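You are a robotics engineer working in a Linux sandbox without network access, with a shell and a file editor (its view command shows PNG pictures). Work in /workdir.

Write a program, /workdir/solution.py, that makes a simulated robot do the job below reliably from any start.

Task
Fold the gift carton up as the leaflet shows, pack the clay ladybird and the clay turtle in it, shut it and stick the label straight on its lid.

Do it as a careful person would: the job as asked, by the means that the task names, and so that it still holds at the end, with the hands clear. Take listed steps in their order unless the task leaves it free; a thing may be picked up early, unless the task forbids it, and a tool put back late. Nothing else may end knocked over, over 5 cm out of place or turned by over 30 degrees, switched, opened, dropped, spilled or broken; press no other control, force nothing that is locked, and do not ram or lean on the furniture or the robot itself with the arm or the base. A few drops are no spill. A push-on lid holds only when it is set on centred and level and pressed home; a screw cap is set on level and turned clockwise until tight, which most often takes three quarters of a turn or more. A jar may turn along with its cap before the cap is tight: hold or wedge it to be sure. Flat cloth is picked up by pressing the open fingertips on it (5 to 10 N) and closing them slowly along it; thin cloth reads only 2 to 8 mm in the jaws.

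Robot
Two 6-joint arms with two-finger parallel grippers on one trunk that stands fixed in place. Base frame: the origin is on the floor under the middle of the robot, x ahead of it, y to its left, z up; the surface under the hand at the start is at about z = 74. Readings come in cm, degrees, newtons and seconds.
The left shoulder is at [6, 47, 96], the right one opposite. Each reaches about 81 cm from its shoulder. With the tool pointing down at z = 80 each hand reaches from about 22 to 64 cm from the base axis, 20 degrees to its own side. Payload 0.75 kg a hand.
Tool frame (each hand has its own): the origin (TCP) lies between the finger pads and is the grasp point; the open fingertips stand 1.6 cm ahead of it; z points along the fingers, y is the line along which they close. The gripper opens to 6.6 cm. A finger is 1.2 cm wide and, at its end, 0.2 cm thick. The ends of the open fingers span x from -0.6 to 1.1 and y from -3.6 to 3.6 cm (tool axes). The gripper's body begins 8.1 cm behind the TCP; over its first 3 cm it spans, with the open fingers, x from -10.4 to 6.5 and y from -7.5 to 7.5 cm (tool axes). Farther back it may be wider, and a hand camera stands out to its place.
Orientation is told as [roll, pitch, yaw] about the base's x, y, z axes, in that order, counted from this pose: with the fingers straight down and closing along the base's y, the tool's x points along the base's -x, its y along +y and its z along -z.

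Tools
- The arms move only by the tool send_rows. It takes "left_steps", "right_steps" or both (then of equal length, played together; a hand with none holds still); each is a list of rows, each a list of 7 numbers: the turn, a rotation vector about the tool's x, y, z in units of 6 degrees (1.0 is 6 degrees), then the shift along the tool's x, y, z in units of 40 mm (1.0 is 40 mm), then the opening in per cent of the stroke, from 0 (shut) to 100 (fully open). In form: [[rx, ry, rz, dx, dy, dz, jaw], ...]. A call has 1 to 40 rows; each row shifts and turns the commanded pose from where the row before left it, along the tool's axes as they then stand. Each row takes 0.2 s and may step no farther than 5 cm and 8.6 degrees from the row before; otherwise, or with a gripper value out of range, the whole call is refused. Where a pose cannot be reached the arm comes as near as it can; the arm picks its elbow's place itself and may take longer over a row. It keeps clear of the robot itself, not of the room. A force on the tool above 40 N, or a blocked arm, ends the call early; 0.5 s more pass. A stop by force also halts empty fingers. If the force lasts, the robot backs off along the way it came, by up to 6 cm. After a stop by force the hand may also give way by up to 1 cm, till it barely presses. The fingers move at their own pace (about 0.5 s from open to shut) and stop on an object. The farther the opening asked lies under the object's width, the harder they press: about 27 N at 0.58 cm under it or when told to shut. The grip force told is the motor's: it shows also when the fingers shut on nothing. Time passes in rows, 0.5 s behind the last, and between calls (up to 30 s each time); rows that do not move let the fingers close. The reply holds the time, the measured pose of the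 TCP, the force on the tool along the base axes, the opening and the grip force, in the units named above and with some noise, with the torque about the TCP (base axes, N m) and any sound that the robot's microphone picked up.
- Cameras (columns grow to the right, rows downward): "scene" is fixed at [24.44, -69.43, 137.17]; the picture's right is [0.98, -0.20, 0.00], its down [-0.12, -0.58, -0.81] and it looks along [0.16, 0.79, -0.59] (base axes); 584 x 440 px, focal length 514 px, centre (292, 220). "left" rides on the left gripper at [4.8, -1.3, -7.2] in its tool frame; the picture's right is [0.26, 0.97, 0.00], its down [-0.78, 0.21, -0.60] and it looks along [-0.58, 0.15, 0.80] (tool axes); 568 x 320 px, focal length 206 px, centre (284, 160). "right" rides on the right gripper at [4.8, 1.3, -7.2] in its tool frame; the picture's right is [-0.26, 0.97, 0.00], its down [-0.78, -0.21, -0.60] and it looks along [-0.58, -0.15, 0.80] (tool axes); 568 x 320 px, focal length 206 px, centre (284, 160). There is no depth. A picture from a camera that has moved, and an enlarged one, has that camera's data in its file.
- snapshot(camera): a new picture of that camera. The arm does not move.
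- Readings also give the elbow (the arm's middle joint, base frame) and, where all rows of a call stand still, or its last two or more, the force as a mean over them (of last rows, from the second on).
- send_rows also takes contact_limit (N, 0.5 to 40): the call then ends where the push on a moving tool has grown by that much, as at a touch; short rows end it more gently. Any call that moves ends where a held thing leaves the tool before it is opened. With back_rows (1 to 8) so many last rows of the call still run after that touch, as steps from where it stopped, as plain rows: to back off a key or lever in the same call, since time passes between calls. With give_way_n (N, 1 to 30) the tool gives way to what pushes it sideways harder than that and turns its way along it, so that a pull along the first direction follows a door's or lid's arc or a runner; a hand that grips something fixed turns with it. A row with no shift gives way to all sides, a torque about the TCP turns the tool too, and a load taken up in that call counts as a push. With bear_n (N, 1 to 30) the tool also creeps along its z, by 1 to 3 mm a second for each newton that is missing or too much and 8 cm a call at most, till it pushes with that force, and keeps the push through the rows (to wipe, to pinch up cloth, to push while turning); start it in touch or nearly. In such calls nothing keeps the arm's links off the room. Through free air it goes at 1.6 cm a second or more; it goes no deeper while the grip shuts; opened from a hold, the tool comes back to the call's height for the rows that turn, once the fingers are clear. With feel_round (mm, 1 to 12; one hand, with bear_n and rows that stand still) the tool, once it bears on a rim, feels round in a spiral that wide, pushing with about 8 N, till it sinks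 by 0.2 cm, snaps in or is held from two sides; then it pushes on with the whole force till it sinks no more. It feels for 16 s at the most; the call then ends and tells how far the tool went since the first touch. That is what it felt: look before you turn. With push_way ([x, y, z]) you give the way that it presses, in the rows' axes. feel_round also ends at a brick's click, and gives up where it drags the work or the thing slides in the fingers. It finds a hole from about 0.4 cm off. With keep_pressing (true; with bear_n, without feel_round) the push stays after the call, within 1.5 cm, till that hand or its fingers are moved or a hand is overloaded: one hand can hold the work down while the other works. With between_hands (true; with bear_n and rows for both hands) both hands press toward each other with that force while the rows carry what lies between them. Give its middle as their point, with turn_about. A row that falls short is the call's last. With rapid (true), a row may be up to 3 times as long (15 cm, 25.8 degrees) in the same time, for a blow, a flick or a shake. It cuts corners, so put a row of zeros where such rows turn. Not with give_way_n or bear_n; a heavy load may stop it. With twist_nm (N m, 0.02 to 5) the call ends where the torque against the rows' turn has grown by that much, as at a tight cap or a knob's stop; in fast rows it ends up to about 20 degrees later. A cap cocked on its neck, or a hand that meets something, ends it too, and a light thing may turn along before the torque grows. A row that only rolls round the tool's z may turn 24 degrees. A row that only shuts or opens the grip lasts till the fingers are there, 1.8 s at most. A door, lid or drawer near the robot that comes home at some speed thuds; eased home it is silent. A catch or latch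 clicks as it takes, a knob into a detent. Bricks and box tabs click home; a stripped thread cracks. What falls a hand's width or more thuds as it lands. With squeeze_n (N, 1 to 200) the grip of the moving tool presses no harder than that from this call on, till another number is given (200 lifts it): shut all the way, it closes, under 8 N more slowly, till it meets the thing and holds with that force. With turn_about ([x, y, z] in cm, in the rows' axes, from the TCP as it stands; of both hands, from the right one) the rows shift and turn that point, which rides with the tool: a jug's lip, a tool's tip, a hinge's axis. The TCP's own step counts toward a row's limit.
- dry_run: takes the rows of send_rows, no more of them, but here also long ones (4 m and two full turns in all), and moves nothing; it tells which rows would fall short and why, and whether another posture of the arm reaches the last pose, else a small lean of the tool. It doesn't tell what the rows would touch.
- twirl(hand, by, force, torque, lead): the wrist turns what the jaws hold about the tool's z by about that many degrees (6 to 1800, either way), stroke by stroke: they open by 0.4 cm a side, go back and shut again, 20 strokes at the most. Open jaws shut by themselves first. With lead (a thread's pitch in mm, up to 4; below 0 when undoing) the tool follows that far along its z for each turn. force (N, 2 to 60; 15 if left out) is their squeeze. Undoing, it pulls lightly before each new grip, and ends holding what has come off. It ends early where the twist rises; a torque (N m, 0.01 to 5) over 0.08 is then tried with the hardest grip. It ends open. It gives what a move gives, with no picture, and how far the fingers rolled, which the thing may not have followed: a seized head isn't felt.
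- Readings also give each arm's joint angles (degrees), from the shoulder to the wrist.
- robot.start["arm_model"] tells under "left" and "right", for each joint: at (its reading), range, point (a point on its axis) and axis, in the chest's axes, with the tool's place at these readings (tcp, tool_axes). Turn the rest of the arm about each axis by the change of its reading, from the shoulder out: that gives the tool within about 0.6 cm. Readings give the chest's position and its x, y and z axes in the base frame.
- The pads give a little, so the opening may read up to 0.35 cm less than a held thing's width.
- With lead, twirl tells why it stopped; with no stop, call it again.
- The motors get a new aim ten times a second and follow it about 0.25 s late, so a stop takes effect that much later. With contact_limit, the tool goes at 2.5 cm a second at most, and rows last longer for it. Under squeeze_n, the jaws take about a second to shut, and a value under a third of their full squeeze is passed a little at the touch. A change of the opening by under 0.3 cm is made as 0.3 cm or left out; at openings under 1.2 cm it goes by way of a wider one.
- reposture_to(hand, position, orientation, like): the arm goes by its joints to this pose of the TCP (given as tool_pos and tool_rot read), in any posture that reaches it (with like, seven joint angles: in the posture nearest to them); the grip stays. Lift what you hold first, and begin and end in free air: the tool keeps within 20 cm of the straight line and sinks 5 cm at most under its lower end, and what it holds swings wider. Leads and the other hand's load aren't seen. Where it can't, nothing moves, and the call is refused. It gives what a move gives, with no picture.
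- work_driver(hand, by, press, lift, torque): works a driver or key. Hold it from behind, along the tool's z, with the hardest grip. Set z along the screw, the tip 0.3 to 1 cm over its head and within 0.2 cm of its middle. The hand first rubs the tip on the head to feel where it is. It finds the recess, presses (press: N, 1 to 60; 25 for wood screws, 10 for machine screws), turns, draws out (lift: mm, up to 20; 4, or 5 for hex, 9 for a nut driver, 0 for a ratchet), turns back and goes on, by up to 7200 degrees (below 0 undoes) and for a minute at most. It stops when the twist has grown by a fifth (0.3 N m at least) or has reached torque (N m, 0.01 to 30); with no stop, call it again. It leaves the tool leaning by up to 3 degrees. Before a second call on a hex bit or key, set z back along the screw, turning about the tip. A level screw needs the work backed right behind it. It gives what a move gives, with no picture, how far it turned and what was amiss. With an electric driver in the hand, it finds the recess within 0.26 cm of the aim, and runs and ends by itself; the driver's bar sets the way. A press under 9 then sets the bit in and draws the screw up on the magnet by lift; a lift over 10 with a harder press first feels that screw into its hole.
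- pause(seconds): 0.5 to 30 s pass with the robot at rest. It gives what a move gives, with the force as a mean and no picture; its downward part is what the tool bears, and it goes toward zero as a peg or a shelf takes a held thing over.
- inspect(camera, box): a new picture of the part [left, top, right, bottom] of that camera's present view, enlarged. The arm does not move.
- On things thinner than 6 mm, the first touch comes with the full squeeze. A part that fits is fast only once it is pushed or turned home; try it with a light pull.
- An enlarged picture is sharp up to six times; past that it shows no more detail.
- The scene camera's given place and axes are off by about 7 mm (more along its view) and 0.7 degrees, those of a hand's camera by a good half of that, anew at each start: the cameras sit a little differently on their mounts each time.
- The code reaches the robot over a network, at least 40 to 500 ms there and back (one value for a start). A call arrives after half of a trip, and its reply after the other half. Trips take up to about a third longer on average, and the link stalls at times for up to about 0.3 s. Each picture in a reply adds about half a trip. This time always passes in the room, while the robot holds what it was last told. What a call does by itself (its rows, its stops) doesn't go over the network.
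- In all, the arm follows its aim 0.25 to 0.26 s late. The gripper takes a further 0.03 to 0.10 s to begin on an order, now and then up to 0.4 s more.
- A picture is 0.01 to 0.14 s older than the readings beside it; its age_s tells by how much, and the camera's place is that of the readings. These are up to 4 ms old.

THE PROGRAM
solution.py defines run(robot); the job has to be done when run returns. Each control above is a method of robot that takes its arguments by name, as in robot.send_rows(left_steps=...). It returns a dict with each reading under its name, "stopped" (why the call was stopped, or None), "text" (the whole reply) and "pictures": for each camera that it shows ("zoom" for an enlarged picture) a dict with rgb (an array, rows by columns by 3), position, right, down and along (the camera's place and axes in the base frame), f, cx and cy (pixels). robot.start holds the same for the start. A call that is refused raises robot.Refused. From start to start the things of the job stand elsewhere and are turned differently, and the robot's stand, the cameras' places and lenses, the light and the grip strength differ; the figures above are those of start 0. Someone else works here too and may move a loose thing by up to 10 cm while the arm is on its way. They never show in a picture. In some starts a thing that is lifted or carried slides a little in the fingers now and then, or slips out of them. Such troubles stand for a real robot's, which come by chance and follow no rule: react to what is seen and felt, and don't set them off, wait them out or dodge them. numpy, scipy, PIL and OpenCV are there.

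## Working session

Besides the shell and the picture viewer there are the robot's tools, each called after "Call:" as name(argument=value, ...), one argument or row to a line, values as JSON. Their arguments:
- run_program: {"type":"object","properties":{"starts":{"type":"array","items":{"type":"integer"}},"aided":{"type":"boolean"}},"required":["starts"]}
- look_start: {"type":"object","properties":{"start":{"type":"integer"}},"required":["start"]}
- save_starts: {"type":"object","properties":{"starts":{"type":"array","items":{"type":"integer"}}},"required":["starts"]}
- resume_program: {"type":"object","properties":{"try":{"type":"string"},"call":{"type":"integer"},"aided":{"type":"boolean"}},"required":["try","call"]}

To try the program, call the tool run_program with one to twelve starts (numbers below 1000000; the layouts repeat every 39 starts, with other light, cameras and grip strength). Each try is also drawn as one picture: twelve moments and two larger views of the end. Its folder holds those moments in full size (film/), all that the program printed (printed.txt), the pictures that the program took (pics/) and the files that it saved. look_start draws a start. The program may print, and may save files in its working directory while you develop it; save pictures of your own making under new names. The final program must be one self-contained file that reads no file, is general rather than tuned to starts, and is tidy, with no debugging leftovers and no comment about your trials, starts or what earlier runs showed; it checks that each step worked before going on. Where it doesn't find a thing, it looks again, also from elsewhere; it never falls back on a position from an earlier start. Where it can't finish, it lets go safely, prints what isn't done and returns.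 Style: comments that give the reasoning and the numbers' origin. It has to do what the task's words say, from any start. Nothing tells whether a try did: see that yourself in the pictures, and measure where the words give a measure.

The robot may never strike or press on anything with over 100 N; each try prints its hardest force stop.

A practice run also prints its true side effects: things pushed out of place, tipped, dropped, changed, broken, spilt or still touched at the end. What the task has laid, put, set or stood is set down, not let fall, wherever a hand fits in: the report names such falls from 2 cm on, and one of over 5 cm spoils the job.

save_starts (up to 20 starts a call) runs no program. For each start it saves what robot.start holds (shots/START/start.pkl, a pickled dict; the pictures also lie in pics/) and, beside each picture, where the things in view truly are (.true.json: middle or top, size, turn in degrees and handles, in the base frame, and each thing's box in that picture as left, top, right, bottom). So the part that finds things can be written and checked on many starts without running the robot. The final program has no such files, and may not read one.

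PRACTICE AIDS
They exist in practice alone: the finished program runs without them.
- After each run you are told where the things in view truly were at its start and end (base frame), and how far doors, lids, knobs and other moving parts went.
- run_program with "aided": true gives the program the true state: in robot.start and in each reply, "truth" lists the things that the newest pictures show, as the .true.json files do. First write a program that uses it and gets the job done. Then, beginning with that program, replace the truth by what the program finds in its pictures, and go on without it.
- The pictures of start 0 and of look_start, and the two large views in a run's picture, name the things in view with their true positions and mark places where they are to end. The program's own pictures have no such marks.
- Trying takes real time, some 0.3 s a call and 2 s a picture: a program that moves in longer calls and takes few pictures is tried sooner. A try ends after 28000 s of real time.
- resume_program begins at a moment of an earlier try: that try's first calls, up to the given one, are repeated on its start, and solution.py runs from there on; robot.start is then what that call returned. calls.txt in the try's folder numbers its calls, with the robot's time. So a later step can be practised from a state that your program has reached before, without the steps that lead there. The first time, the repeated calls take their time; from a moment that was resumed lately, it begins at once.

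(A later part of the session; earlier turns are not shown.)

```bash
cd /workdir/src; cat eyes.py bench.py animals.py
```

```text
# ---------------------------------------------------------------------------------------------
# Finding the half-made carton, the animals and the label in the hand cameras' pictures
# ---------------------------------------------------------------------------------------------

def channels(camera):
    return np.moveaxis(cv2.GaussianBlur(camera.rgb, (0, 0), 0.7), -1, 0)


def card_votes(camera):
    """For each pixel: 1 for card, -1 for what shows that no card is there, 0 for the black robot, which may hide it."""
    r, g, b = channels(camera)
    card = (r > 1.22 * g) & (r < 2.3 * g) & (b > 0.9 * g) & (r > 1.1 * b) & (r > 28)
    other = ~card & (((b > 1.15 * r) & (g > 1.02 * r) & (b > 30)) | (g > 70))
    return cv2.GaussianBlur((1.0 * card - other).astype(np.float32) * (1 - camera.hidden), (0, 0), 1.5)


def votes_under(votes, mask):
    return cv2.mean(votes, mask)[0] * cv2.countNonZero(mask)


def climb(score, start, steps, halvings):
    """Pattern search for the numbers with the highest score: steps in each while that gains, then halves the steps."""
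    best, steps = np.array(start, float), np.diag(np.array(steps, float))
    top = score(best)
    for _ in range(halvings + 1):
        for _ in range(8):
            before = best
            for step in steps:
                for trial in (best + step, best - step):
                    value = score(trial)
                    if value > top:
                        best, top = trial, value
                        break
            if best is before:
                break
        steps = steps / 2
    return best


class Sight:
    """Pictures of the carton, in which the outline of its model is matched to the card's."""

    def __init__(self, cameras):
        self.cameras = cameras
        self.votes = [card_votes(camera) for camera in cameras]

    def masks(self, frame, solids):
        solids = [frame.point(solid) for solid in solids]
        return [camera.mask(solids) for camera in self.cameras]

    def score(self, frame, solids):
        return sum(map(votes_under, self.votes, self.masks(frame, solids)))

    def misfit(self, carton):
        """The share of pixels in and near the model's outline that contradict it."""
        wrong = right = 0.0
        for votes, mask in zip(self.votes, self.masks(carton.frame, carton.solids())):
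            near = cv2.dilate(mask, np.ones((41, 41), np.uint8)) - mask
            right += votes_under(np.maximum(votes, 0), mask)
            wrong += votes_under(np.maximum(-votes, 0), mask) + votes_under(np.maximum(votes, 0), near)
        return (wrong + 100) / (wrong + right + 100)

    def placed(self, carton, step):
        solids = carton.solids()
        halvings = int(np.log2(step / 0.03))
        return carton.moved(*climb(lambda x: self.score(Frame(*x), solids), carton.frame.numbers[:3],
                                   (step, step, 4 * step), halvings))

    def crease(self, carton, name, angles):
        """The one of these angles that fits best; a crease that does not show keeps near the angle expected."""
        def merit(angle):
            return self.score(carton.frame, carton.folded({name: angle}).solids()) - abs(angle - carton.angles[name])

        return carton.folded({name: float(max(angles, key=merit))})

    def carton(self, guess, loose=()):
        """The carton's place, up to a hand's width from the guess, and the angles of the loose creases."""
        carton = self.placed(guess, 4.0)
        for name in loose:
            carton = self.crease(carton, name, range(-10, 131, 10))

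        def model(x):
            return carton.moved(*x[:3]).folded(dict(zip(loose, x[3:])))

        def merit(x):
            strain = sum(abs(angle - guess.angles[name]) for name, angle in zip(loose, x[3:]))
            return self.score(Frame(*x[:3]), model(x).solids()) - strain

        if not loose:
            return carton
        return model(climb(merit, [*carton.frame.numbers[:3], *(carton.angles[name] for name in loose)],
                           [0.4, 0.4, 1.6] + [6] * len(loose), 3))


def plan_view(camera, frame, reach, cell):
    """What the camera sees of a frame's xy plane: (points in the frame, colours, which of them are in view)."""
    xs, ys = (np.arange(-half, half + cell / 2, cell) for half in reach)
    points = np.stack([*np.meshgrid(xs, ys), np.zeros((len(ys), len(xs)))], -1)
    pixels = np.clip(camera.project(frame.point(points)), -10, 5000).astype(np.float32)
    seen = cv2.remap(1 - camera.hidden, pixels[..., 0], pixels[..., 1], cv2.INTER_NEAREST) > 0
    return points, np.moveaxis(camera.colours(pixels), -1, 0), seen


def is_red(r, g, b):
    return (r > 2.4 * g) & (r > 2.0 * b) & (r > 35)


def is_green(r, g, b):
    return (g > 1.25 * b) & (g > 0.95 * r) & (g > 22)


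ANIMALS = {"ladybird": is_red, "turtle": is_green}


def disc(radius):
    return cv2.getStructuringElement(cv2.MORPH_ELLIPSE, (2 * radius + 1,) * 2)


def grown(mask, radius):
    return cv2.dilate(mask.astype(np.uint8), disc(radius)) > 0


def shrunk(mask, radius):
    return ~grown(~mask, radius)


def find_animal(camera, name):
    """The animal's middle and long axis, as a Frame, and whether all of it shows; None if it is not in view."""
    cell, table = 0.15, Frame(41, 5, 0, lift=0.7)  # a plane through the animals' widest part
    points, (r, g, b), seen = plan_view(camera, table, (23, 58), cell)
    paint = shrunk(grown(ANIMALS[name](r, g, b) & seen, 3), 3)
    labels, count = ndimage.label(grown(shrunk(paint, 4), 4))
    # Either shell covers about 12 square cm, and has board or card all round it where the wooden table has not.
    shells = [labels == 1 + index for index in range(count)]
    shells = [shell for shell in shells if 4 < cell ** 2 * shell.sum() < 28
              and (b > 0.85 * g)[seen & grown(shell, 13) & ~grown(shell, 7)].mean() > 0.7]
    if not shells:
        return None, False
    shell = max(shells, key=np.sum)
    near = grown(shell, 11)
    # The turtle's head and legs are green as well; the ladybird's head is black.
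    limbs = paint if name == "turtle" else (g < 0.45 * np.median(g[near & seen & ~shell])) & (b < 1.25 * r + 2)
    labels, _ = ndimage.label(shrunk(grown(shell | limbs & near & seen, 2), 2))
    body = labels == labels[shell].max()
    axis = np.linalg.eigh(np.cov(points[body][:, :2].T))[1][:, 1]
    return Frame(*table.point(points[body].mean(0))[:2], atan2(axis[1], axis[0])), seen[grown(body, 2)].all()


LABEL = np.array([(3.75, 2.5, 0), (-3.75, 2.5, 0), (-3.75, -2.5, 0), (3.75, -2.5, 0)])


def find_label(camera, plane, reach):
    """The label's (x, y, yaw) in a frame's xy plane: a red heart in the middle of a white oblong. None if not seen."""
    cell = 0.1
    points, (r, g, b), seen = plan_view(camera, plane, reach, cell)
    pale = seen & (r < 1.2 * g) & (b < 1.15 * r) & (b > 0.75 * r) & (g > 60)
    hearts, count = ndimage.label(grown(shrunk(seen & (r > 1.8 * g) & (r > 50), 2), 2))
    for heart in (hearts == 1 + index for index in range(count)):
        middle = points[heart].mean(0)
        around = abs(np.linalg.norm(points - middle, axis=-1) - 1.6) < 0.4
        if not 0.4 < cell ** 2 * heart.sum() < 4 or pale[around].mean() < 0.5:
            continue
        white = pale & (g > 0.6 * np.percentile(g[around], 80))
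        white = shrunk(grown(white, 3), 3)  # over print and border
        votes = cv2.GaussianBlur(white.astype(np.float32), (0, 0), 1.2)

        def share(x, scale=1.0):
            u, v = np.meshgrid(np.linspace(-1, 1, 76), np.linspace(-1, 1, 51))
            spots = (np.stack([u, v], -1) * LABEL[0, :2] * scale) @ rot_z(x[2])[:2, :2].T + x[:2]
            return ndimage.map_coordinates(votes, ((spots + reach) / cell).T[::-1], order=1).mean()

        start = max((vec(*middle[:2], yaw) for yaw in range(-80, 91, 10)), key=share)
        best = climb(share, start, (0.3, 0.3, 4), 4)
        if share(best) > 0.7 and share(best, 1.5) < 0.65:
            return best
    return None


# ---------------------------------------------------------------------------------------------
# What all steps share
# ---------------------------------------------------------------------------------------------

STAND_FACE, STAND_TOP = 18.0, 83.3  # the robot's own stand, which overhangs the board
ONE_CARD = 0.1  # the jaws read 0.2 to 0.3 cm on one card, 0.9 on a double wall and 0 on nothing


def tool(back, camera):
    """The tool's axes, from the direction in which the wrist lies and the side that the camera is on."""
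    z = -unit(vec(*back))
    x = unit(vec(*camera) - z * (z @ vec(*camera)))
    return np.stack([x, np.cross(z, x), z], 1)


def finger(frame, point, R, gap, side, push=(0, 0, 0)):
    """The pose that puts one fingertip, the one on the given side, at a point of the frame."""
    y = R[:, 1] * np.sign(R[:, 1] @ vec(*side))
    return frame.pose(vec(*point) - y * gap / 2, R, gap, push)


def require(condition, trouble):
    if not condition:
        raise Upset(trouble)


class Bench:
    """The hands, and what is known of the things on the board."""

    def __init__(self, robot):
        self.hands = Hands(robot)
        self.carton = None
        self.place = None  # where the carton is to be worked on
        self.animals = {}
        self.done = set()
        self.sight = None, None

    def lookout(self, hand):
        """High beside the carton, clear of the upright lid, with the box in view between the open fingers."""
        s, frame = SIDE[hand], self.carton.frame
        return Pose((np.clip(frame.x, 30, 40), np.clip(frame.y, -8, 16) + 18.4 * s, BOARD + 21.7), aim(-90 * s, 15), STROKE)

    def survey(self, loose=(), free=HANDS):
        """Looks where the carton is and how the loose creases stand, with the hands that are free."""
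        hands = self.hands
        if self.sight[0] is not hands.reply:
            hands.swing({hand: self.lookout(hand) for hand in free})
            sight = Sight([hands.look(hand) for hand in free])
            self.sight = hands.reply, sight
        return self.match(self.sight[1], loose)

    def match(self, sight, loose=()):
        carton = sight.carton(self.carton, loose)
        require(sight.misfit(carton) < 0.2, "the carton does not look as it should")
        self.carton = carton
        return carton

    def glance(self, hand):
        """A last look before a hand takes hold: someone may have moved the carton meanwhile."""
        sight = Sight([self.hands.look(hand)])
        found = sight.placed(self.carton, 4.0)
        moved = np.linalg.norm(found.frame.origin - self.carton.frame.origin) > 1.5
        require(not (moved and sight.misfit(found) < 0.5 * sight.misfit(self.carton) - 0.02), "the carton was moved")

    def fold(self, angles):
        self.carton = self.carton.folded(angles)
        return self.carton

    def view_of(self, hand, point, height):
        """A picture from so high above a point, which shows just over the fingertips."""
        arm = self.hands.arms[hand]
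        for lean in range(-10, 41, 5):
            R = aim(arm.heading_to(point), lean)
            ray = R @ vec(-sin(16), 0, cos(16))
            pose = Pose(point + ray * height / ray[2] - R @ (arm.mount[0] - TIP), R, STROKE)
            if arm.reaches(pose, False) and arm.joints_for(pose, False)[2] > 50:
                break
        self.hands.swing({hand: pose})
        return self.hands.look(hand)

    def press_floor(self, hand, x, y):
        """Holds the carton down with shut fingertips; the hand leans out as far as the arm's reach asks."""
        s, frame = SIDE[hand], self.carton.frame
        for lean in range(25, 55, 3):
            R = rot_y(-8) @ aim(-90 * s, lean, -90 * s)
            if self.hands.arms[hand].joints_for(frame.pose((x, y, 0.4), R), False)[2] > 55:
                break
        self.hands.swing({hand: frame.pose(vec(x, y, 6.4) - 4 * R[:, 2], R)})
        self.hands.move({hand: [frame.pose((x, y, 1.5), R), frame.pose((x, y, 0.4), R),
                                frame.pose((x, y, 0.4), R, 0, -22 * UP)]}, speed=6)

    def take_hold(self, hand, pose_for, least=ONE_CARD):
        """Comes down over upright card and grips it; pose_for(gap, out) gives the poses."""
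        self.hands.settle({hand: pose_for(3, 5)})
        self.hands.move({hand: pose_for(3, 0)}, speed=5)
        require(self.hands.jaws(hand, 0) > least, "the jaws missed the card")

    def let_go(self, hand):
        """Opens a little and leaves backwards and upwards in the plane of the jaws, so that card slides out of them."""
        goal = self.hands.goal(hand)
        eased = goal.opened(min(max(goal.gap, self.hands.pose(hand).gap) + 2.5, STROKE))
        out = eased.shifted(11 * unit(1.5 * (UP - goal.R[:, 1] * goal.R[2, 1]) - goal.R[:, 2]))
        self.hands.arms[hand].holding = False
        self.hands.move({hand: [goal.opened(goal.gap), eased, out, out.shifted(vec(0, 4 * SIDE[hand], 4))]}, speed=7)

    def back_off(self):
        for hand in HANDS:
            if self.hands.goal(hand).p[2] < BOARD + 18:
                with suppress(Upset):
                    self.let_go(hand)
        self.sight = None, None

    def attempt(self, step, *arguments):
        """Each step begins with a fresh look and leaves out what is done, so it can simply be tried again."""
        for _ in range(4):
            try:
                return step(self, *arguments)
            except (Upset, self.hands.robot.Refused) as upset:
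                trouble = str(upset)
                self.back_off()
        raise Failed(trouble)


def drag(bench, z, to):
    """Slides the flat or the shut carton under two fingertips: they grip card better than the board does."""
    hand = "left" if bench.carton.frame.y + to.y > 0 else "right"
    R = aim(-50 * SIDE[hand], 25)

    def on(frame, up=0.0, push=0.0):
        return frame.pose((0, 0, z + up), R, STROKE, -push * UP)

    start = bench.carton.frame
    bench.hands.swing({hand: on(start, 5)})
    bench.hands.move({hand: [on(start), on(start, 0, 8), on(to, 0, 8), on(to), on(to, 5)]}, speed=4)
    bench.carton = Carton(to, bench.carton.angles)
    return bench.survey()


# ---------------------------------------------------------------------------------------------
# The animals
# ---------------------------------------------------------------------------------------------

# Balls (middle from the fingertips, radius) round the ends of the gripper's rail, its camera and the bracket opposite.
HAND_BALLS = [((0, 6, -10.6), 3.0), ((0, -6, -10.6), 3.0), ((4.7, 0, -9.8), 2.5), ((-9, 0, -13), 3.5)]
SEAT = 2.6  # the animals sit side by side, this far from the middle of the floor


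def seek_animal(bench, name):
    """Looks from close above, first where the animal was last seen or the scene camera sees it, then all over."""
    def clues():
        yield bench.animals.get(name)
        yield find_animal(bench.hands.look("scene"), name)[0]
        for x, y in ((45, 28), (33, 33), (45, 42), (33, 50), (50, 14), (35, 12)):
            yield find_animal(bench.view_of("left", vec(x, y, BOARD), 34), name)[0]

    for clue in clues():
        for _ in range(2):
            if clue:
                clue, whole = find_animal(bench.view_of("left", clue.origin, 24), name)
                if whole:
                    bench.animals[name] = clue
                    return clue
    raise Failed(f"the {name} was not found")


def upright(yaw, lean=18.0):
    """Jaws across an animal that points this way; the lean keeps the camera off the lid inside the box."""
    return rot_z(yaw) @ rot_y(-lean) @ aim(-90, 0, -90)


def room_for_hand(bench, pose):
    """How near the gripper's body comes to the carton, or to the 3 cm that the robot keeps from its stand."""
    card = np.concatenate([np.linspace(solid, np.roll(solid, 1, 0), 5).reshape(-1, 3) for solid in bench.carton.solids()])
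    card = bench.carton.frame.point(card)
    room = []
    for middle, radius in HAND_BALLS:
        p = pose.p + pose.R @ middle
        room += [np.hypot(max(p[0] - STAND_FACE, 0), max(p[2] - STAND_TOP, 0)) - radius - 3,
                 np.linalg.norm(card - p, axis=1).min() - radius]
    return min(room)


def animal_grip(bench, name):
    """The (yaw, lean) nearest to square across the animal at which the arm reaches and the hand has room."""
    animal, arm = bench.animals[name], bench.hands.arms["left"]
    other = next(place for key, place in bench.animals.items() if key != name)

    def cost(choice):
        turn, lean = choice
        pose = Pose(animal.point((0, 0, 0.4)), upright(animal.yaw + turn, lean))
        if not (arm.reaches(pose, False) and arm.reaches(pose.shifted(7 * UP), False)):
            return 1e6
        beside = min(np.linalg.norm(pose.p + s * 3.5 * pose.R[:, 1] - other.origin) for s in (1, -1)) - 3.2
        return abs((turn + 90) % 180 - 90) + 1.5 * abs(lean - 18) + 0.05 * abs((animal.yaw + turn + 180) % 360 - 180) \
            - 40 * min(room_for_hand(bench, pose), 0) - 40 * min(beside, 0)

    turn, lean = min(((half + skew, lean) for half in (0, 180) for skew in range(-45, 46, 15)
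                      for lean in (18, 8, 28, 0, 36)), key=cost)
    return animal.yaw + turn, lean


def pick_up(bench, name):
    """Takes an animal with 5 N, for clay; returns its width in the jaws."""
    hands = bench.hands
    animal = seek_animal(bench, name)
    R = upright(*animal_grip(bench, name))
    hands.swing({"left": Pose(animal.point((0, 0, 7.4)), R, STROKE)})
    closer, _ = find_animal(hands.look("left"), name)
    bench.animals[name] = closer or animal
    require(closer and np.linalg.norm(closer.origin - animal.origin) < 1.2, f"the {name} was moved")
    grip = Pose(closer.point((0, 0, 0.4)), R, STROKE)
    hands.settle({"left": grip.shifted(3 * UP)})
    hands.move({"left": grip}, speed=5)
    width = hands.jaws("left", 0, squeeze=5)
    require(width > 2.5, f"the jaws missed the {name}")
    hands.arms["left"].holding = True
    hands.move({"left": grip.opened(0).shifted(3 * UP)})
    return width


def set_down(bench, name, pose, width):
    hands = bench.hands
    hands.move({"left": pose}, speed=4)
    require(hands.pose("left").gap > 2, f"the {name} slipped out")
    hands.arms["left"].holding = False
    hands.jaws("left", min(width + 0.9, STROKE))
    hands.move({"left": hands.goal("left").shifted(5 * UP)})


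def in_the_way(bench, point):
    """Under the left flap at the working place, or where the left hand's body sweeps low beside it."""
    x, y, _ = bench.place.local(point)
    return -12 < x < 8.5 and y < 31 or -14 < x < 13 and y < 25


def clear_the_way(bench, name):
    if not in_the_way(bench, bench.animals[name].origin):
        return
    other = next(place for key, place in bench.animals.items() if key != name)
    width = pick_up(bench, name)
    arm = bench.hands.arms["left"]
    spots = [Pose(bench.place.point((x, y, 0.5)), rot_z(turn) @ arm.goal.R)
             for turn in (0, 30, -30, 60, -60) for x, y in ((15, 28), (13, 35), (20, 22), (5, 36))]
    there = max(spots, key=lambda spot: min(np.linalg.norm(spot.p - other.origin), 9) + 9 * arm.reaches(spot))
    bench.hands.swing({"left": there.shifted(3 * UP)}, speed=12)
    set_down(bench, name, there, width)
    bench.animals[name] = Frame(*there.p[:2], 0)
    bench.hands.move({"left": there.shifted(10 * UP).opened(STROKE)})


def pack(bench, name):
    hands = bench.hands
    frame = bench.survey(["lid"]).frame
    y = SEAT if bench.done & set(ANIMALS) else -SEAT
    width = pick_up(bench, name)
    # Low as far as the box, so that a slip is no fall to speak of, then just over its 6.2 cm wall.
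    R = upright(0)
    aside = 25 - frame.local(hands.goal("left").p)[1]
    if aside > 0:  # the hand's body would hit the lid as it turns
        hands.move({"left": hands.goal("left").shifted(aside * frame.R[:, 1])})
    hands.swing({"left": frame.pose((3, 25, 3.5), R)}, speed=12)
    hands.move({"left": [frame.pose((-1, 14, 7.6), R), frame.pose((-1, y, 7.6), R), frame.pose((0.2, y, 4.5), R)]}, speed=10)
    set_down(bench, name, frame.pose((0.3, y, 0.7), R), width)
    hands.move({"left": frame.pose((-1.5, y, 10), R, STROKE)}, hold=2)
    animal, _ = find_animal(hands.look("left"), name)
    hands.move({"left": frame.pose((-2, 18, 11), R, STROKE)}, speed=14)
    require(animal and np.linalg.norm(frame.local(animal.origin) - (0.3, y, 0)) < 2, f"the {name} is not in its place")
    bench.animals[name] = animal
    bench.done.add(name)
```

```bash
cd /workdir/src; cat fold.py
```

```text
# ---------------------------------------------------------------------------------------------
# Leaflet, step 2: front and back wall
#
# A crease springs back by about 22 degrees and a good quarter of the fold. So each is folded far
# past the angle at which it is to stand.
# ---------------------------------------------------------------------------------------------

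WALLS = ["front", "back"]


def wall_grip(carton, wall, gap=0.0, out=0.0):
    """The right hand takes the back wall and the left the front wall, from the side and clear of the flaps."""
    s, slant, high, camera = (-1, 36, 4.3, 1) if wall == "back" else (1, 34, 4.6, -1)
    flat = PANELS[wall].out
    up = carton.place(wall)[0] @ flat
    back = cos(slant) * vec(0, s, 0) + sin(slant) * up
    return carton.frame.pose(carton.spot(wall, flat[0] * (4.9 + high), s * 6.5) + out * back, tool(back, camera * up), gap)


def floor_holder(bench, z=0.4, push=(0, 0, 0)):
    """The left hand's shut fingertips on the floor, turned to keep its body off the stand and the rising lid."""
    frame, arm = bench.carton.frame, bench.hands.arms["left"]
    middle = frame.point((1.5, 1, 0))
    lean = np.interp(np.linalg.norm((middle - arm.shoulder)[:2]), (40, 62), (8, 28))
    return frame.pose((1.5, 1, z), aim(arm.heading_to(middle), lean, 35), 0, push)


def at_ear_edge(carton, angle, push=0.0, out=0.0, lift=0.0, x=7.8):
    """The right hand's lower fingertip at the cut edge of the right back ear, pushing along the ear and lifting it."""
    point = carton.folded({"right back ear": angle}).spot("right back ear", x, -12.6 - out, 0.03)
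    return finger(carton.frame, point, aim(72, 60, 90), STROKE, -UP, rot_x(-angle) @ vec(0, push, lift))


def bend_ear_up(bench):
    """Flat card offers no grip, but a fingertip that pushes on its cut edge with 7 N can lift it by friction."""
    hands, edge = bench.hands, partial(at_ear_edge, bench.carton)
    hands.move({"right": [edge(0, out=0.6), edge(0, lift=-1), edge(0, 7, lift=-2)],
                "left": [hands.goal("left")] * 2 + [floor_holder(bench, push=(0, -3, -24))]}, speed=2)
    boost = 0.0
    for angle in (14, 28, 42, 44, 44):
        goal = edge(angle, 7, lift=min(angle / 10, 2))
        hands.move({"right": Pose(goal.p + boost * UP, goal.R, goal.gap, goal.push)}, speed=2, hold=1)
        behind = goal.p - hands.pose("right").p
        require(behind @ bench.carton.frame.R[:, 1] > -1.5, "the finger slipped off the ear's edge")
        if angle > 40 and behind[2] < 0.2:
            break
        boost += 0.7 * behind[2]
    hands.move({"right": [edge(35, 2), edge(30, out=0.8), edge(10, out=0.8)], "left": floor_holder(bench, push=-24 * UP)}, speed=3)


def pry_up_back_wall(bench):
    """Under its bent ear the right hand's lower finger wedges the wall up, and rolls into a grip on it."""
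    hands, carton = bench.hands, bench.carton.folded({"back": 0})
    frame, edge, holder = carton.frame, partial(at_ear_edge, carton), partial(floor_holder, bench)
    raised = carton.folded({"back": 62, "right back ear": 0})
    flat = aim(72, 62, 90)
    roll = turn_of(flat.T @ frame.R.T @ wall_grip(raised, "back").R)

    def wedge(angle):
        late = np.interp(angle, (20, 62), (0, 1))
        point = carton.folded({"back": angle}).spot("back", 9.8 - 0.6 * late, -7.3 + 0.8 * late, 0.05 - 0.003 * angle)
        lift, push = 0.2 * min(angle, 20), 8 * max(0, 1 - angle / 20)
        return finger(frame, point, flat @ rot_vec(np.interp(angle, (15, 62), (0, 1)) * roll), STROKE,
                      (sin(angle), 0, -cos(angle)), (-lift * sin(angle), push, lift * cos(angle)))

    hands.swing({"right": edge(0, out=1).shifted(8 * UP), "left": holder(5)}, cocked=["right"])
    bench.glance("right")
    bench.carton = carton
    hands.settle({"right": edge(0, out=1).shifted(1.5 * UP), "left": holder(1.5)}, within=0.15)
    hands.move({"left": [holder(), holder(push=-24 * UP)]}, speed=3)
    if carton.angles["right back ear"] < 12:
        bend_ear_up(bench)
    hands.move({"right": [edge(0, out=0.6, lift=-1), edge(0, 1, out=-1, x=8.5)]}, speed=3)
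    hands.move({"right": [wedge(0).shifted(frame.R @ vec(-0.3, -1.6, 0)), wedge(0)],
                "left": [hands.goal("left"), holder(push=(0, -4, -24))]}, speed=3)
    for angles in ((5, 10, 15, 20), (30, 40, 50, 62)):
        hands.move({"right": [wedge(angle) for angle in angles], "left": holder(push=-24 * UP)}, speed=3)
    hands.move({"right": wall_grip(raised, "back")}, speed=2, hold=2)
    require(hands.pose("right").gap > ONE_CARD, "the jaws missed the back wall")
    bench.carton = raised
    hands.move({"left": [holder(), holder(8), holder(10).shifted(vec(-2, 6, 0))]})


def take_back_wall(bench):
    """A wall that already stands part way is simply taken from the side."""
    hands, grip = bench.hands, partial(wall_grip, bench.carton, "back")
    hands.swing({"right": grip(STROKE, 7).shifted(8 * UP)}, cocked=["right"])
    hands.move({"right": [grip(STROKE, 4).shifted(2 * UP), grip(STROKE)]}, speed=5)
    hands.move({"right": grip()}, speed=2, hold=2)
    require(hands.pose("right").gap > ONE_CARD, "the jaws missed the back wall")


def overfold_walls(bench):
    """In the air, each hand rolls its wall to the crease's stop (135 degrees; the grips give by 15 more)."""
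    hands, start, place = bench.hands, bench.carton, bench.place
    front = max(start.angles["front"] - 5, 0)

    def stage(back, front, tilt, lift, yaw, x=39.0, y=place.y):
        """39 cm out, the hands' bodies clear the robot's stand."""
        return Carton(Frame(x, y, yaw, tilt, lift), {"back": back, "front": front})

    hands.swing({"left": place.pose((0, 20, 25), aim(-70, 35), STROKE)})
    # First out from under the stand's overhang, then up, and round so that the front wall faces the left hand.
    clear = start.frame.yaw, max(start.frame.x, 33), start.frame.y
    now = [34, front, 8, 12, -18, 39, min(place.y, 10.5)]
    stages = stage(start.angles["back"], 0, 0, 1, *clear), stage(40, 0, -15, 5, *clear), stage(34, 0, 0, 11, *clear), stage(*now)
    hands.move({"right": [wall_grip(carton, "back") for carton in stages]}, speed=4, hold=2)
    require(hands.pose("right").gap > ONE_CARD, "the blank slipped out")
    # The blank sits up to 1 cm off in the first grip; the right hand makes that good.
    seen = Sight([hands.look("left")]).placed(stage(*now), 1.0)
    amends = np.clip(wall_grip(stage(*now), "front").p - wall_grip(seen, "front").p, -2, 2) * vec(1, 0.5, 0)
    hands.move({"right": hands.goal("right").shifted(amends)})
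    hands.swing({"left": wall_grip(stage(*now), "front", STROKE, 8)}, cocked=["left"])
    hands.move({"left": wall_grip(stage(*now), "front", STROKE)}, speed=5)
    hands.move({"left": wall_grip(stage(*now), "front")}, speed=2, hold=2)

    def both_to(*goals):
        stages = []
        for goal in goals:
            goal = [*goal, *now[len(goal):]]
            stages += [stage(*numbers) for numbers in np.linspace(now, goal, 7)[1:]]
            now[:] = goal
        hands.move({"left": [wall_grip(carton, "front") for carton in stages],
                    "right": [wall_grip(carton, "back").shifted(amends) for carton in stages]}, speed=4)

    # The card takes its set over some seconds.
    both_to((34, 80, 0, 12, -13), (34, 150, -4, 12, -5))
    hands.call("pause", seconds=10)
    both_to((34, 75, -4, 12, -5), (90, 72, 15, 9, 0), (150, 68, 55, 7, 0, 39, place.y))
    hands.call("pause", seconds=10)
    both_to((82, 84, 0, 6, 0), (78, 82, 0, 5, 0, place.x, place.y), (78, 82, 0, 0))
    bench.carton = stage(*now)
    bench.back_off()


def fold_walls(bench):
    carton = bench.survey(WALLS + ["right back ear", "lid"])
    x, y, yaw = carton.frame.numbers[:3]
    if not (27 < x < 41 and -7 < y < 17 and abs(yaw) < 8):
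        drag(bench, 0.4, bench.place)
    if carton.angles["back"] < 25:
        pry_up_back_wall(bench)
    else:
        take_back_wall(bench)
    overfold_walls(bench)
    angles = bench.survey(WALLS + ["lid"]).angles
    require(min(angles[wall] for wall in WALLS) > 62, "a wall does not stand")


# ---------------------------------------------------------------------------------------------
# Step 3: the ears
# ---------------------------------------------------------------------------------------------

def fold_ear(bench, hand, wall):
    """One finger sweeps the ear round; the other comes behind the wall, and they pinch the two nearly flat."""
    hands, carton = bench.hands, bench.carton
    s, d, ear = SIDE[hand], PANELS[wall].out[0], f"{hand} {wall} ear"

    def at(angle, gap=0.0, r=2.9, off=-0.5, out=0.0):
        point = carton.folded({ear: angle}).spot(ear, d * 7.2, s * (8 + r), off) + out * vec(0, 0.55 * s, 0.9)
        # Rolled at first, so that the tip and not the finger's flank meets the leaning ear.
        return finger(carton.frame, point, aim(-90 * s, 55, d * s * np.interp(angle, (30, 90), (25, 0))), gap, (-d, 0, 0))

    def pinch(gap, y):
        return finger(carton.frame, carton.spot(wall, d * 7.2, s * y, -0.15), aim(-90 * s, 55), gap, (d, 0, 0))

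    hands.swing({hand: at(0, off=-2.3, out=5).shifted(3 * UP)}, cocked=[hand])
    hands.settle({hand: at(0, off=-2.3, out=3)})
    hands.move({hand: [at(0, off=-2.3), at(30), at(55, 1, 3.4, 0), at(70, 3, 3.3, 0), at(90, 5.5, 3.1, -0.2)]}, speed=5)
    hands.move({hand: [at(110, 5.5, off=-0.2), at(130, 5, off=-0.2), pinch(2.8, 5.8), pinch(0.9, 5.6)]}, speed=3.5, hold=2)
    hands.call("pause", seconds=4)
    hands.move({hand: [at(130, 5, off=-0.2), at(100, 5.5, off=-0.4), at(95, 5.5, off=-0.4, out=6)]}, speed=6)
    bench.fold({ear: 98})


def fold_ears(bench, hand):
    hands, other = bench.hands, OTHER[hand]
    ears = {wall: f"{hand} {wall} ear" for wall in WALLS}
    bench.survey(WALLS)
    bench.press_floor(other, 0, 1.5 * SIDE[hand])
    bench.survey(WALLS, [hand])
    for wall, ear in ears.items():
        if bench.carton.angles[ear] < 60:
            fold_ear(bench, hand, wall)
    bench.back_off()
    angles = bench.survey(WALLS + list(ears.values())).angles
    require(min(angles[ear] for ear in ears.values()) >= 60, "an ear is not in")
    bench.fold(dict.fromkeys(ears.values(), 98))


# ---------------------------------------------------------------------------------------------
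# Steps 4 and 5: the side walls
#
# A side's rim only gets over the ears, and its tab into the slot, while front and back wall stand
# within 7 degrees of upright; by themselves they lean more. The first side's pinch holds them so.
# ---------------------------------------------------------------------------------------------

def ear_grip(carton, wall, gap=0.0, out=0.0, push=0.0):
    """The left hand on a folded ear: pushing that down sets its wall upright. The lean clears the lid."""
    x, y, lean = (7.6, 10.9, carton.angles["back"] - 53) if wall == "back" else (-9.0, 10.9, 116 - carton.angles["front"])
    return carton.frame.pose(carton.spot(f"left {wall} ear", x, y) + out * UP,
                             tool((-sin(lean), 0, cos(lean)), (-1, 0, 0)), gap, -push * UP)


def flap(carton, hand, angle, curl):
    """The side flap raised and curled over; of its two upper creases the rim's gives first."""
    rim = min(max(curl - 10, curl / 2), 82)
    return carton.folded({hand + " outer": angle, hand + " rim": rim, hand + " inner": curl - rim})


def under_flap(carton, hand, angle, curl, lean, r, off):
    s = SIDE[hand]
    return finger(carton.frame, flap(carton, hand, angle, curl).spot(hand + " inner", -2.4, s * r, off),
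                  rot_y(angle / 8 - 12) @ aim(-82 * s, lean, 90 * s), 4, (0, s, 0))


def raise_flap(bench, hand):
    """With a finger under it, the flap goes up to 85 degrees; it then stays at about 47."""
    up = (30, 15, 50, 18.6, -0.3), (60, 15, 48, 18.4, -0.2), (85, 15, 46, 18.4, -0.2)
    away = (60, 0, 45, 18.4, -0.2), (40, 0, 48, 18.8, -0.5), (40, 0, 48, 23, -0.5), (45, 0, 45, 25, 0)
    bench.hands.move({hand: [under_flap(bench.carton, hand, *numbers) for numbers in up]}, speed=5)
    bench.hands.move({hand: [under_flap(bench.carton, hand, *numbers) for numbers in away]})
    bench.fold({hand + " outer": 47})


def steep(hand, lean):
    return rot_y(-13) @ aim(-90 * SIDE[hand], lean, -90 * SIDE[hand])


def side_clamp(carton, hand, gap=0.0, z=1.7, push=0.0, lean=2.0):
    """Low on the double wall: pinched higher up, the tab digs into the floor short of its slot."""
    R = steep(hand, lean)
    return carton.frame.pose(vec(-0.5, 7.97 * SIDE[hand], 1.7) + (1.7 - z) * R[:, 2], R, gap, -push * UP)


def roll_side(bench, hand):
    """One finger pushes the flap up and rolls it over the ears, the other backs the wall; they end in a pinch."""
    hands, carton, s = bench.hands, bench.carton, SIDE[hand]

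    def at(angle, curl, r, gap, lean, off=-0.25):
        return finger(carton.frame, flap(carton, hand, angle, curl).spot(hand + " inner", -0.8, s * r, off),
                      steep(hand, lean), gap, (0, -s, 0))

    def pinch(gap, z, lean):
        return finger(carton.frame, (-0.5, s * 8.55, z), steep(hand, lean), gap, (0, s, 0))

    if carton.angles[hand + " rim"] < 20:
        way = [at(47, 0, 23, 0, 18, -2), at(47, 0, 20, 0, 18, -2.5), at(50, 10, 19.3, 0, 18, -1.2),
               at(70, 14, 19, 0, 18, -0.5), at(92, 20, 19, 0, 18), at(92, 45, 19, 2, 18), at(90, 70, 19, 5, 15)]
    else:  # a flap that has sprung open is still curled
        way = [at(58, 109, 17, STROKE, 15).shifted(7 * UP), at(58, 109, 17, STROKE, 15), at(75, 100, 18.3, STROKE, 14)]
    hands.swing({hand: way[0]})
    hands.move({hand: way[1:] + [at(90, 90, 19.2, 6.3, 12)]}, speed=5)
    bench.fold({hand + " outer": 50, hand + " rim": 40, hand + " inner": 70})
    hands.move({hand: [at(90, 110, 19.2, 5.8, 10), at(90, 130, 19.2, 5, 8), pinch(3.2, 2, 4), pinch(2.4, 1.1, 2),
                       pinch(1.5, 1.2, 5)]}, speed=4)
    require(0.6 < hands.jaws(hand, 0) < 1.4, f"the {hand} side did not roll over")


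def side_is_latched(bench, hand):
    bench.done.add(hand + " side")
    bench.fold(dict.fromkeys(WALLS + [f"{hand} {part}" for part in ("outer", "rim", "inner", "front ear", "back ear")], 90))


def press_rim(bench, hand):
    def on(z, push=0.0):
        s = SIDE[hand]
        return bench.carton.frame.pose((-1.5, 7.8 * s, z), rot_y(-13) @ aim(-90 * s, 4, -65 * s), 0, -push * UP)

    bench.hands.settle({hand: on(8.5)}, within=0.15)
    bench.hands.move({hand: [on(6.4), on(6.3, 20), on(6.3, 20), on(6.3, 20), on(6.4), on(9)]}, speed=3)


def latch_side(bench, hand, clicks):
    """The eased jaws draw the inner wall down till its tab catches; a press on the rim clicks it home."""
    hands, carton = bench.hands, bench.carton
    hands.move({hand: side_clamp(carton, hand, z=1.5)})
    hands.jaws(hand, 0, squeeze=3)
    hands.move({hand: side_clamp(carton, hand, z=0.6)}, speed=2)
    hands.jaws(hand, 2)
    hands.move({hand: side_clamp(carton, hand, 2, z=8.6)})
    for _ in range(2):
        press_rim(bench, hand)
        if hands.clicks > clicks:
            side_is_latched(bench, hand)
            return True
    return False


def pinch_right_side(bench):
    """Rolls the right side over, and leaves the right hand pinching it with both walls upright."""
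    hands, carton = bench.hands, bench.carton
    flat = carton.angles["right outer"] < 25
    hands.swing({"left": ear_grip(carton, "back", STROKE, 7)})
    bench.glance("left")
    bench.take_hold("left", partial(ear_grip, carton, "back"))
    tipped = carton.moved(*carton.frame.numbers[:3], 16).folded({"left back ear": 85, "back": 70})
    carton = bench.fold({"left back ear": 85, "back": 91})
    held = [ear_grip(carton, "back"), ear_grip(carton, "back", push=12)]
    if flat:
        # Tipping the carton back lifts the flap's front edge, and a finger goes under it.
        hands.swing({"right": under_flap(carton, "right", 0, 0, 52, 22.5, 6)})
        hands.move({"left": ear_grip(tipped, "back"), "right": under_flap(carton, "right", 0, 0, 52, 22.5, 0.5)}, speed=4)
        hands.move({"right": under_flap(carton, "right", 0, 0, 52, 19, 0.5)}, speed=4)
        hands.move({"left": held, "right": under_flap(carton, "right", 10, 10, 52, 18.8, -1)}, speed=4)
        raise_flap(bench, "right")
    else:
        hands.move({"left": held}, speed=4)
    roll_side(bench, "right")
    hands.move({"right": side_clamp(carton, "right", push=6)})
    hands.move({"left": [held[0], ear_grip(carton, "back", 3), ear_grip(carton, "back", 3, 5)]})
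    # In an eased pinch the front ear can slide while the back ear, which only its crease pulls at, stays.
    bench.take_hold("left", partial(ear_grip, carton, "front"))
    hands.move({"right": side_clamp(carton, "right")})
    hands.jaws("right", 0, squeeze=7)
    carton = bench.fold({"left front ear": 98, "front": 91})
    hands.move({"left": [ear_grip(carton, "front"), ear_grip(carton, "front", push=12)]}, speed=3)
    hands.jaws("right", 0)
    hands.move({"right": side_clamp(carton, "right", push=6),
                "left": [ear_grip(carton, "front"), ear_grip(carton, "front", 3), ear_grip(carton, "front", 3, 6)]})


def close_left_side(bench):
    """While the right hand holds the carton by its right side."""
    hands, carton = bench.hands, bench.carton
    if carton.angles["left outer"] < 25:
        lifted = carton.moved(*carton.frame.numbers[:3], 0, 4.5)
        hands.swing({"left": under_flap(carton, "left", 0, 0, 52, 23, 7)})
        hands.move({"right": side_clamp(lifted, "right", lean=4), "left": under_flap(carton, "left", 0, 0, 52, 23, 2.2)}, speed=5)
        hands.move({"left": under_flap(carton, "left", 0, 0, 52, 19, 2.2)}, speed=4)
        hands.move({"right": [side_clamp(carton, "right"), side_clamp(carton, "right", push=10)],
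                    "left": under_flap(carton, "left", 15, 10, 52, 18.8, -1)}, speed=4)
        require(hands.pose("right").gap > 0.5, "the carton slipped out")
        raise_flap(bench, "left")
    for _ in range(2):
        clicks = hands.clicks
        roll_side(bench, "left")
        if latch_side(bench, "left", clicks):
            return
    raise Upset("the left side's tab did not click home")


def fold_sides(bench):
    hands = bench.hands
    is_open = {hand: hand + " side" not in bench.done for hand in HANDS}
    carton = bench.survey(WALLS * all(is_open.values()) + [hand + " outer" for hand in HANDS if is_open[hand]])
    clicks = hands.clicks
    if all(is_open.values()):
        pinch_right_side(bench)
    elif any(is_open.values()):
        holder = "left" if is_open["right"] else "right"
        hands.swing({holder: side_clamp(carton, holder, 3, 11)})
        bench.take_hold(holder, lambda gap, out: side_clamp(carton, holder, gap, 1.7 + 1.3 * out), 0.5)
        hands.move({holder: side_clamp(carton, holder, push=10)})
        if is_open["right"]:
            roll_side(bench, "right")
    if hands.clicks > clicks:
        side_is_latched(bench, "right")
    if is_open["left"]:
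        close_left_side(bench)
    if is_open["right"]:
        # Of all clicks since the start of this step, one is the left side's if that was open.
        require(latch_side(bench, "right", clicks + is_open["left"]), "the right side's tab did not click home")
    if all(is_open.values()):
        press_rim(bench, "left")  # the side that latched first goes all the way down only now
    bench.back_off()
    outers = [hand + " outer" for hand in HANDS]
    if min(bench.survey(outers + ["lid"]).angles[outer] for outer in outers) < 72:
        raise Failed("a side wall came open again")
    bench.fold(dict.fromkeys(outers, 90))
```

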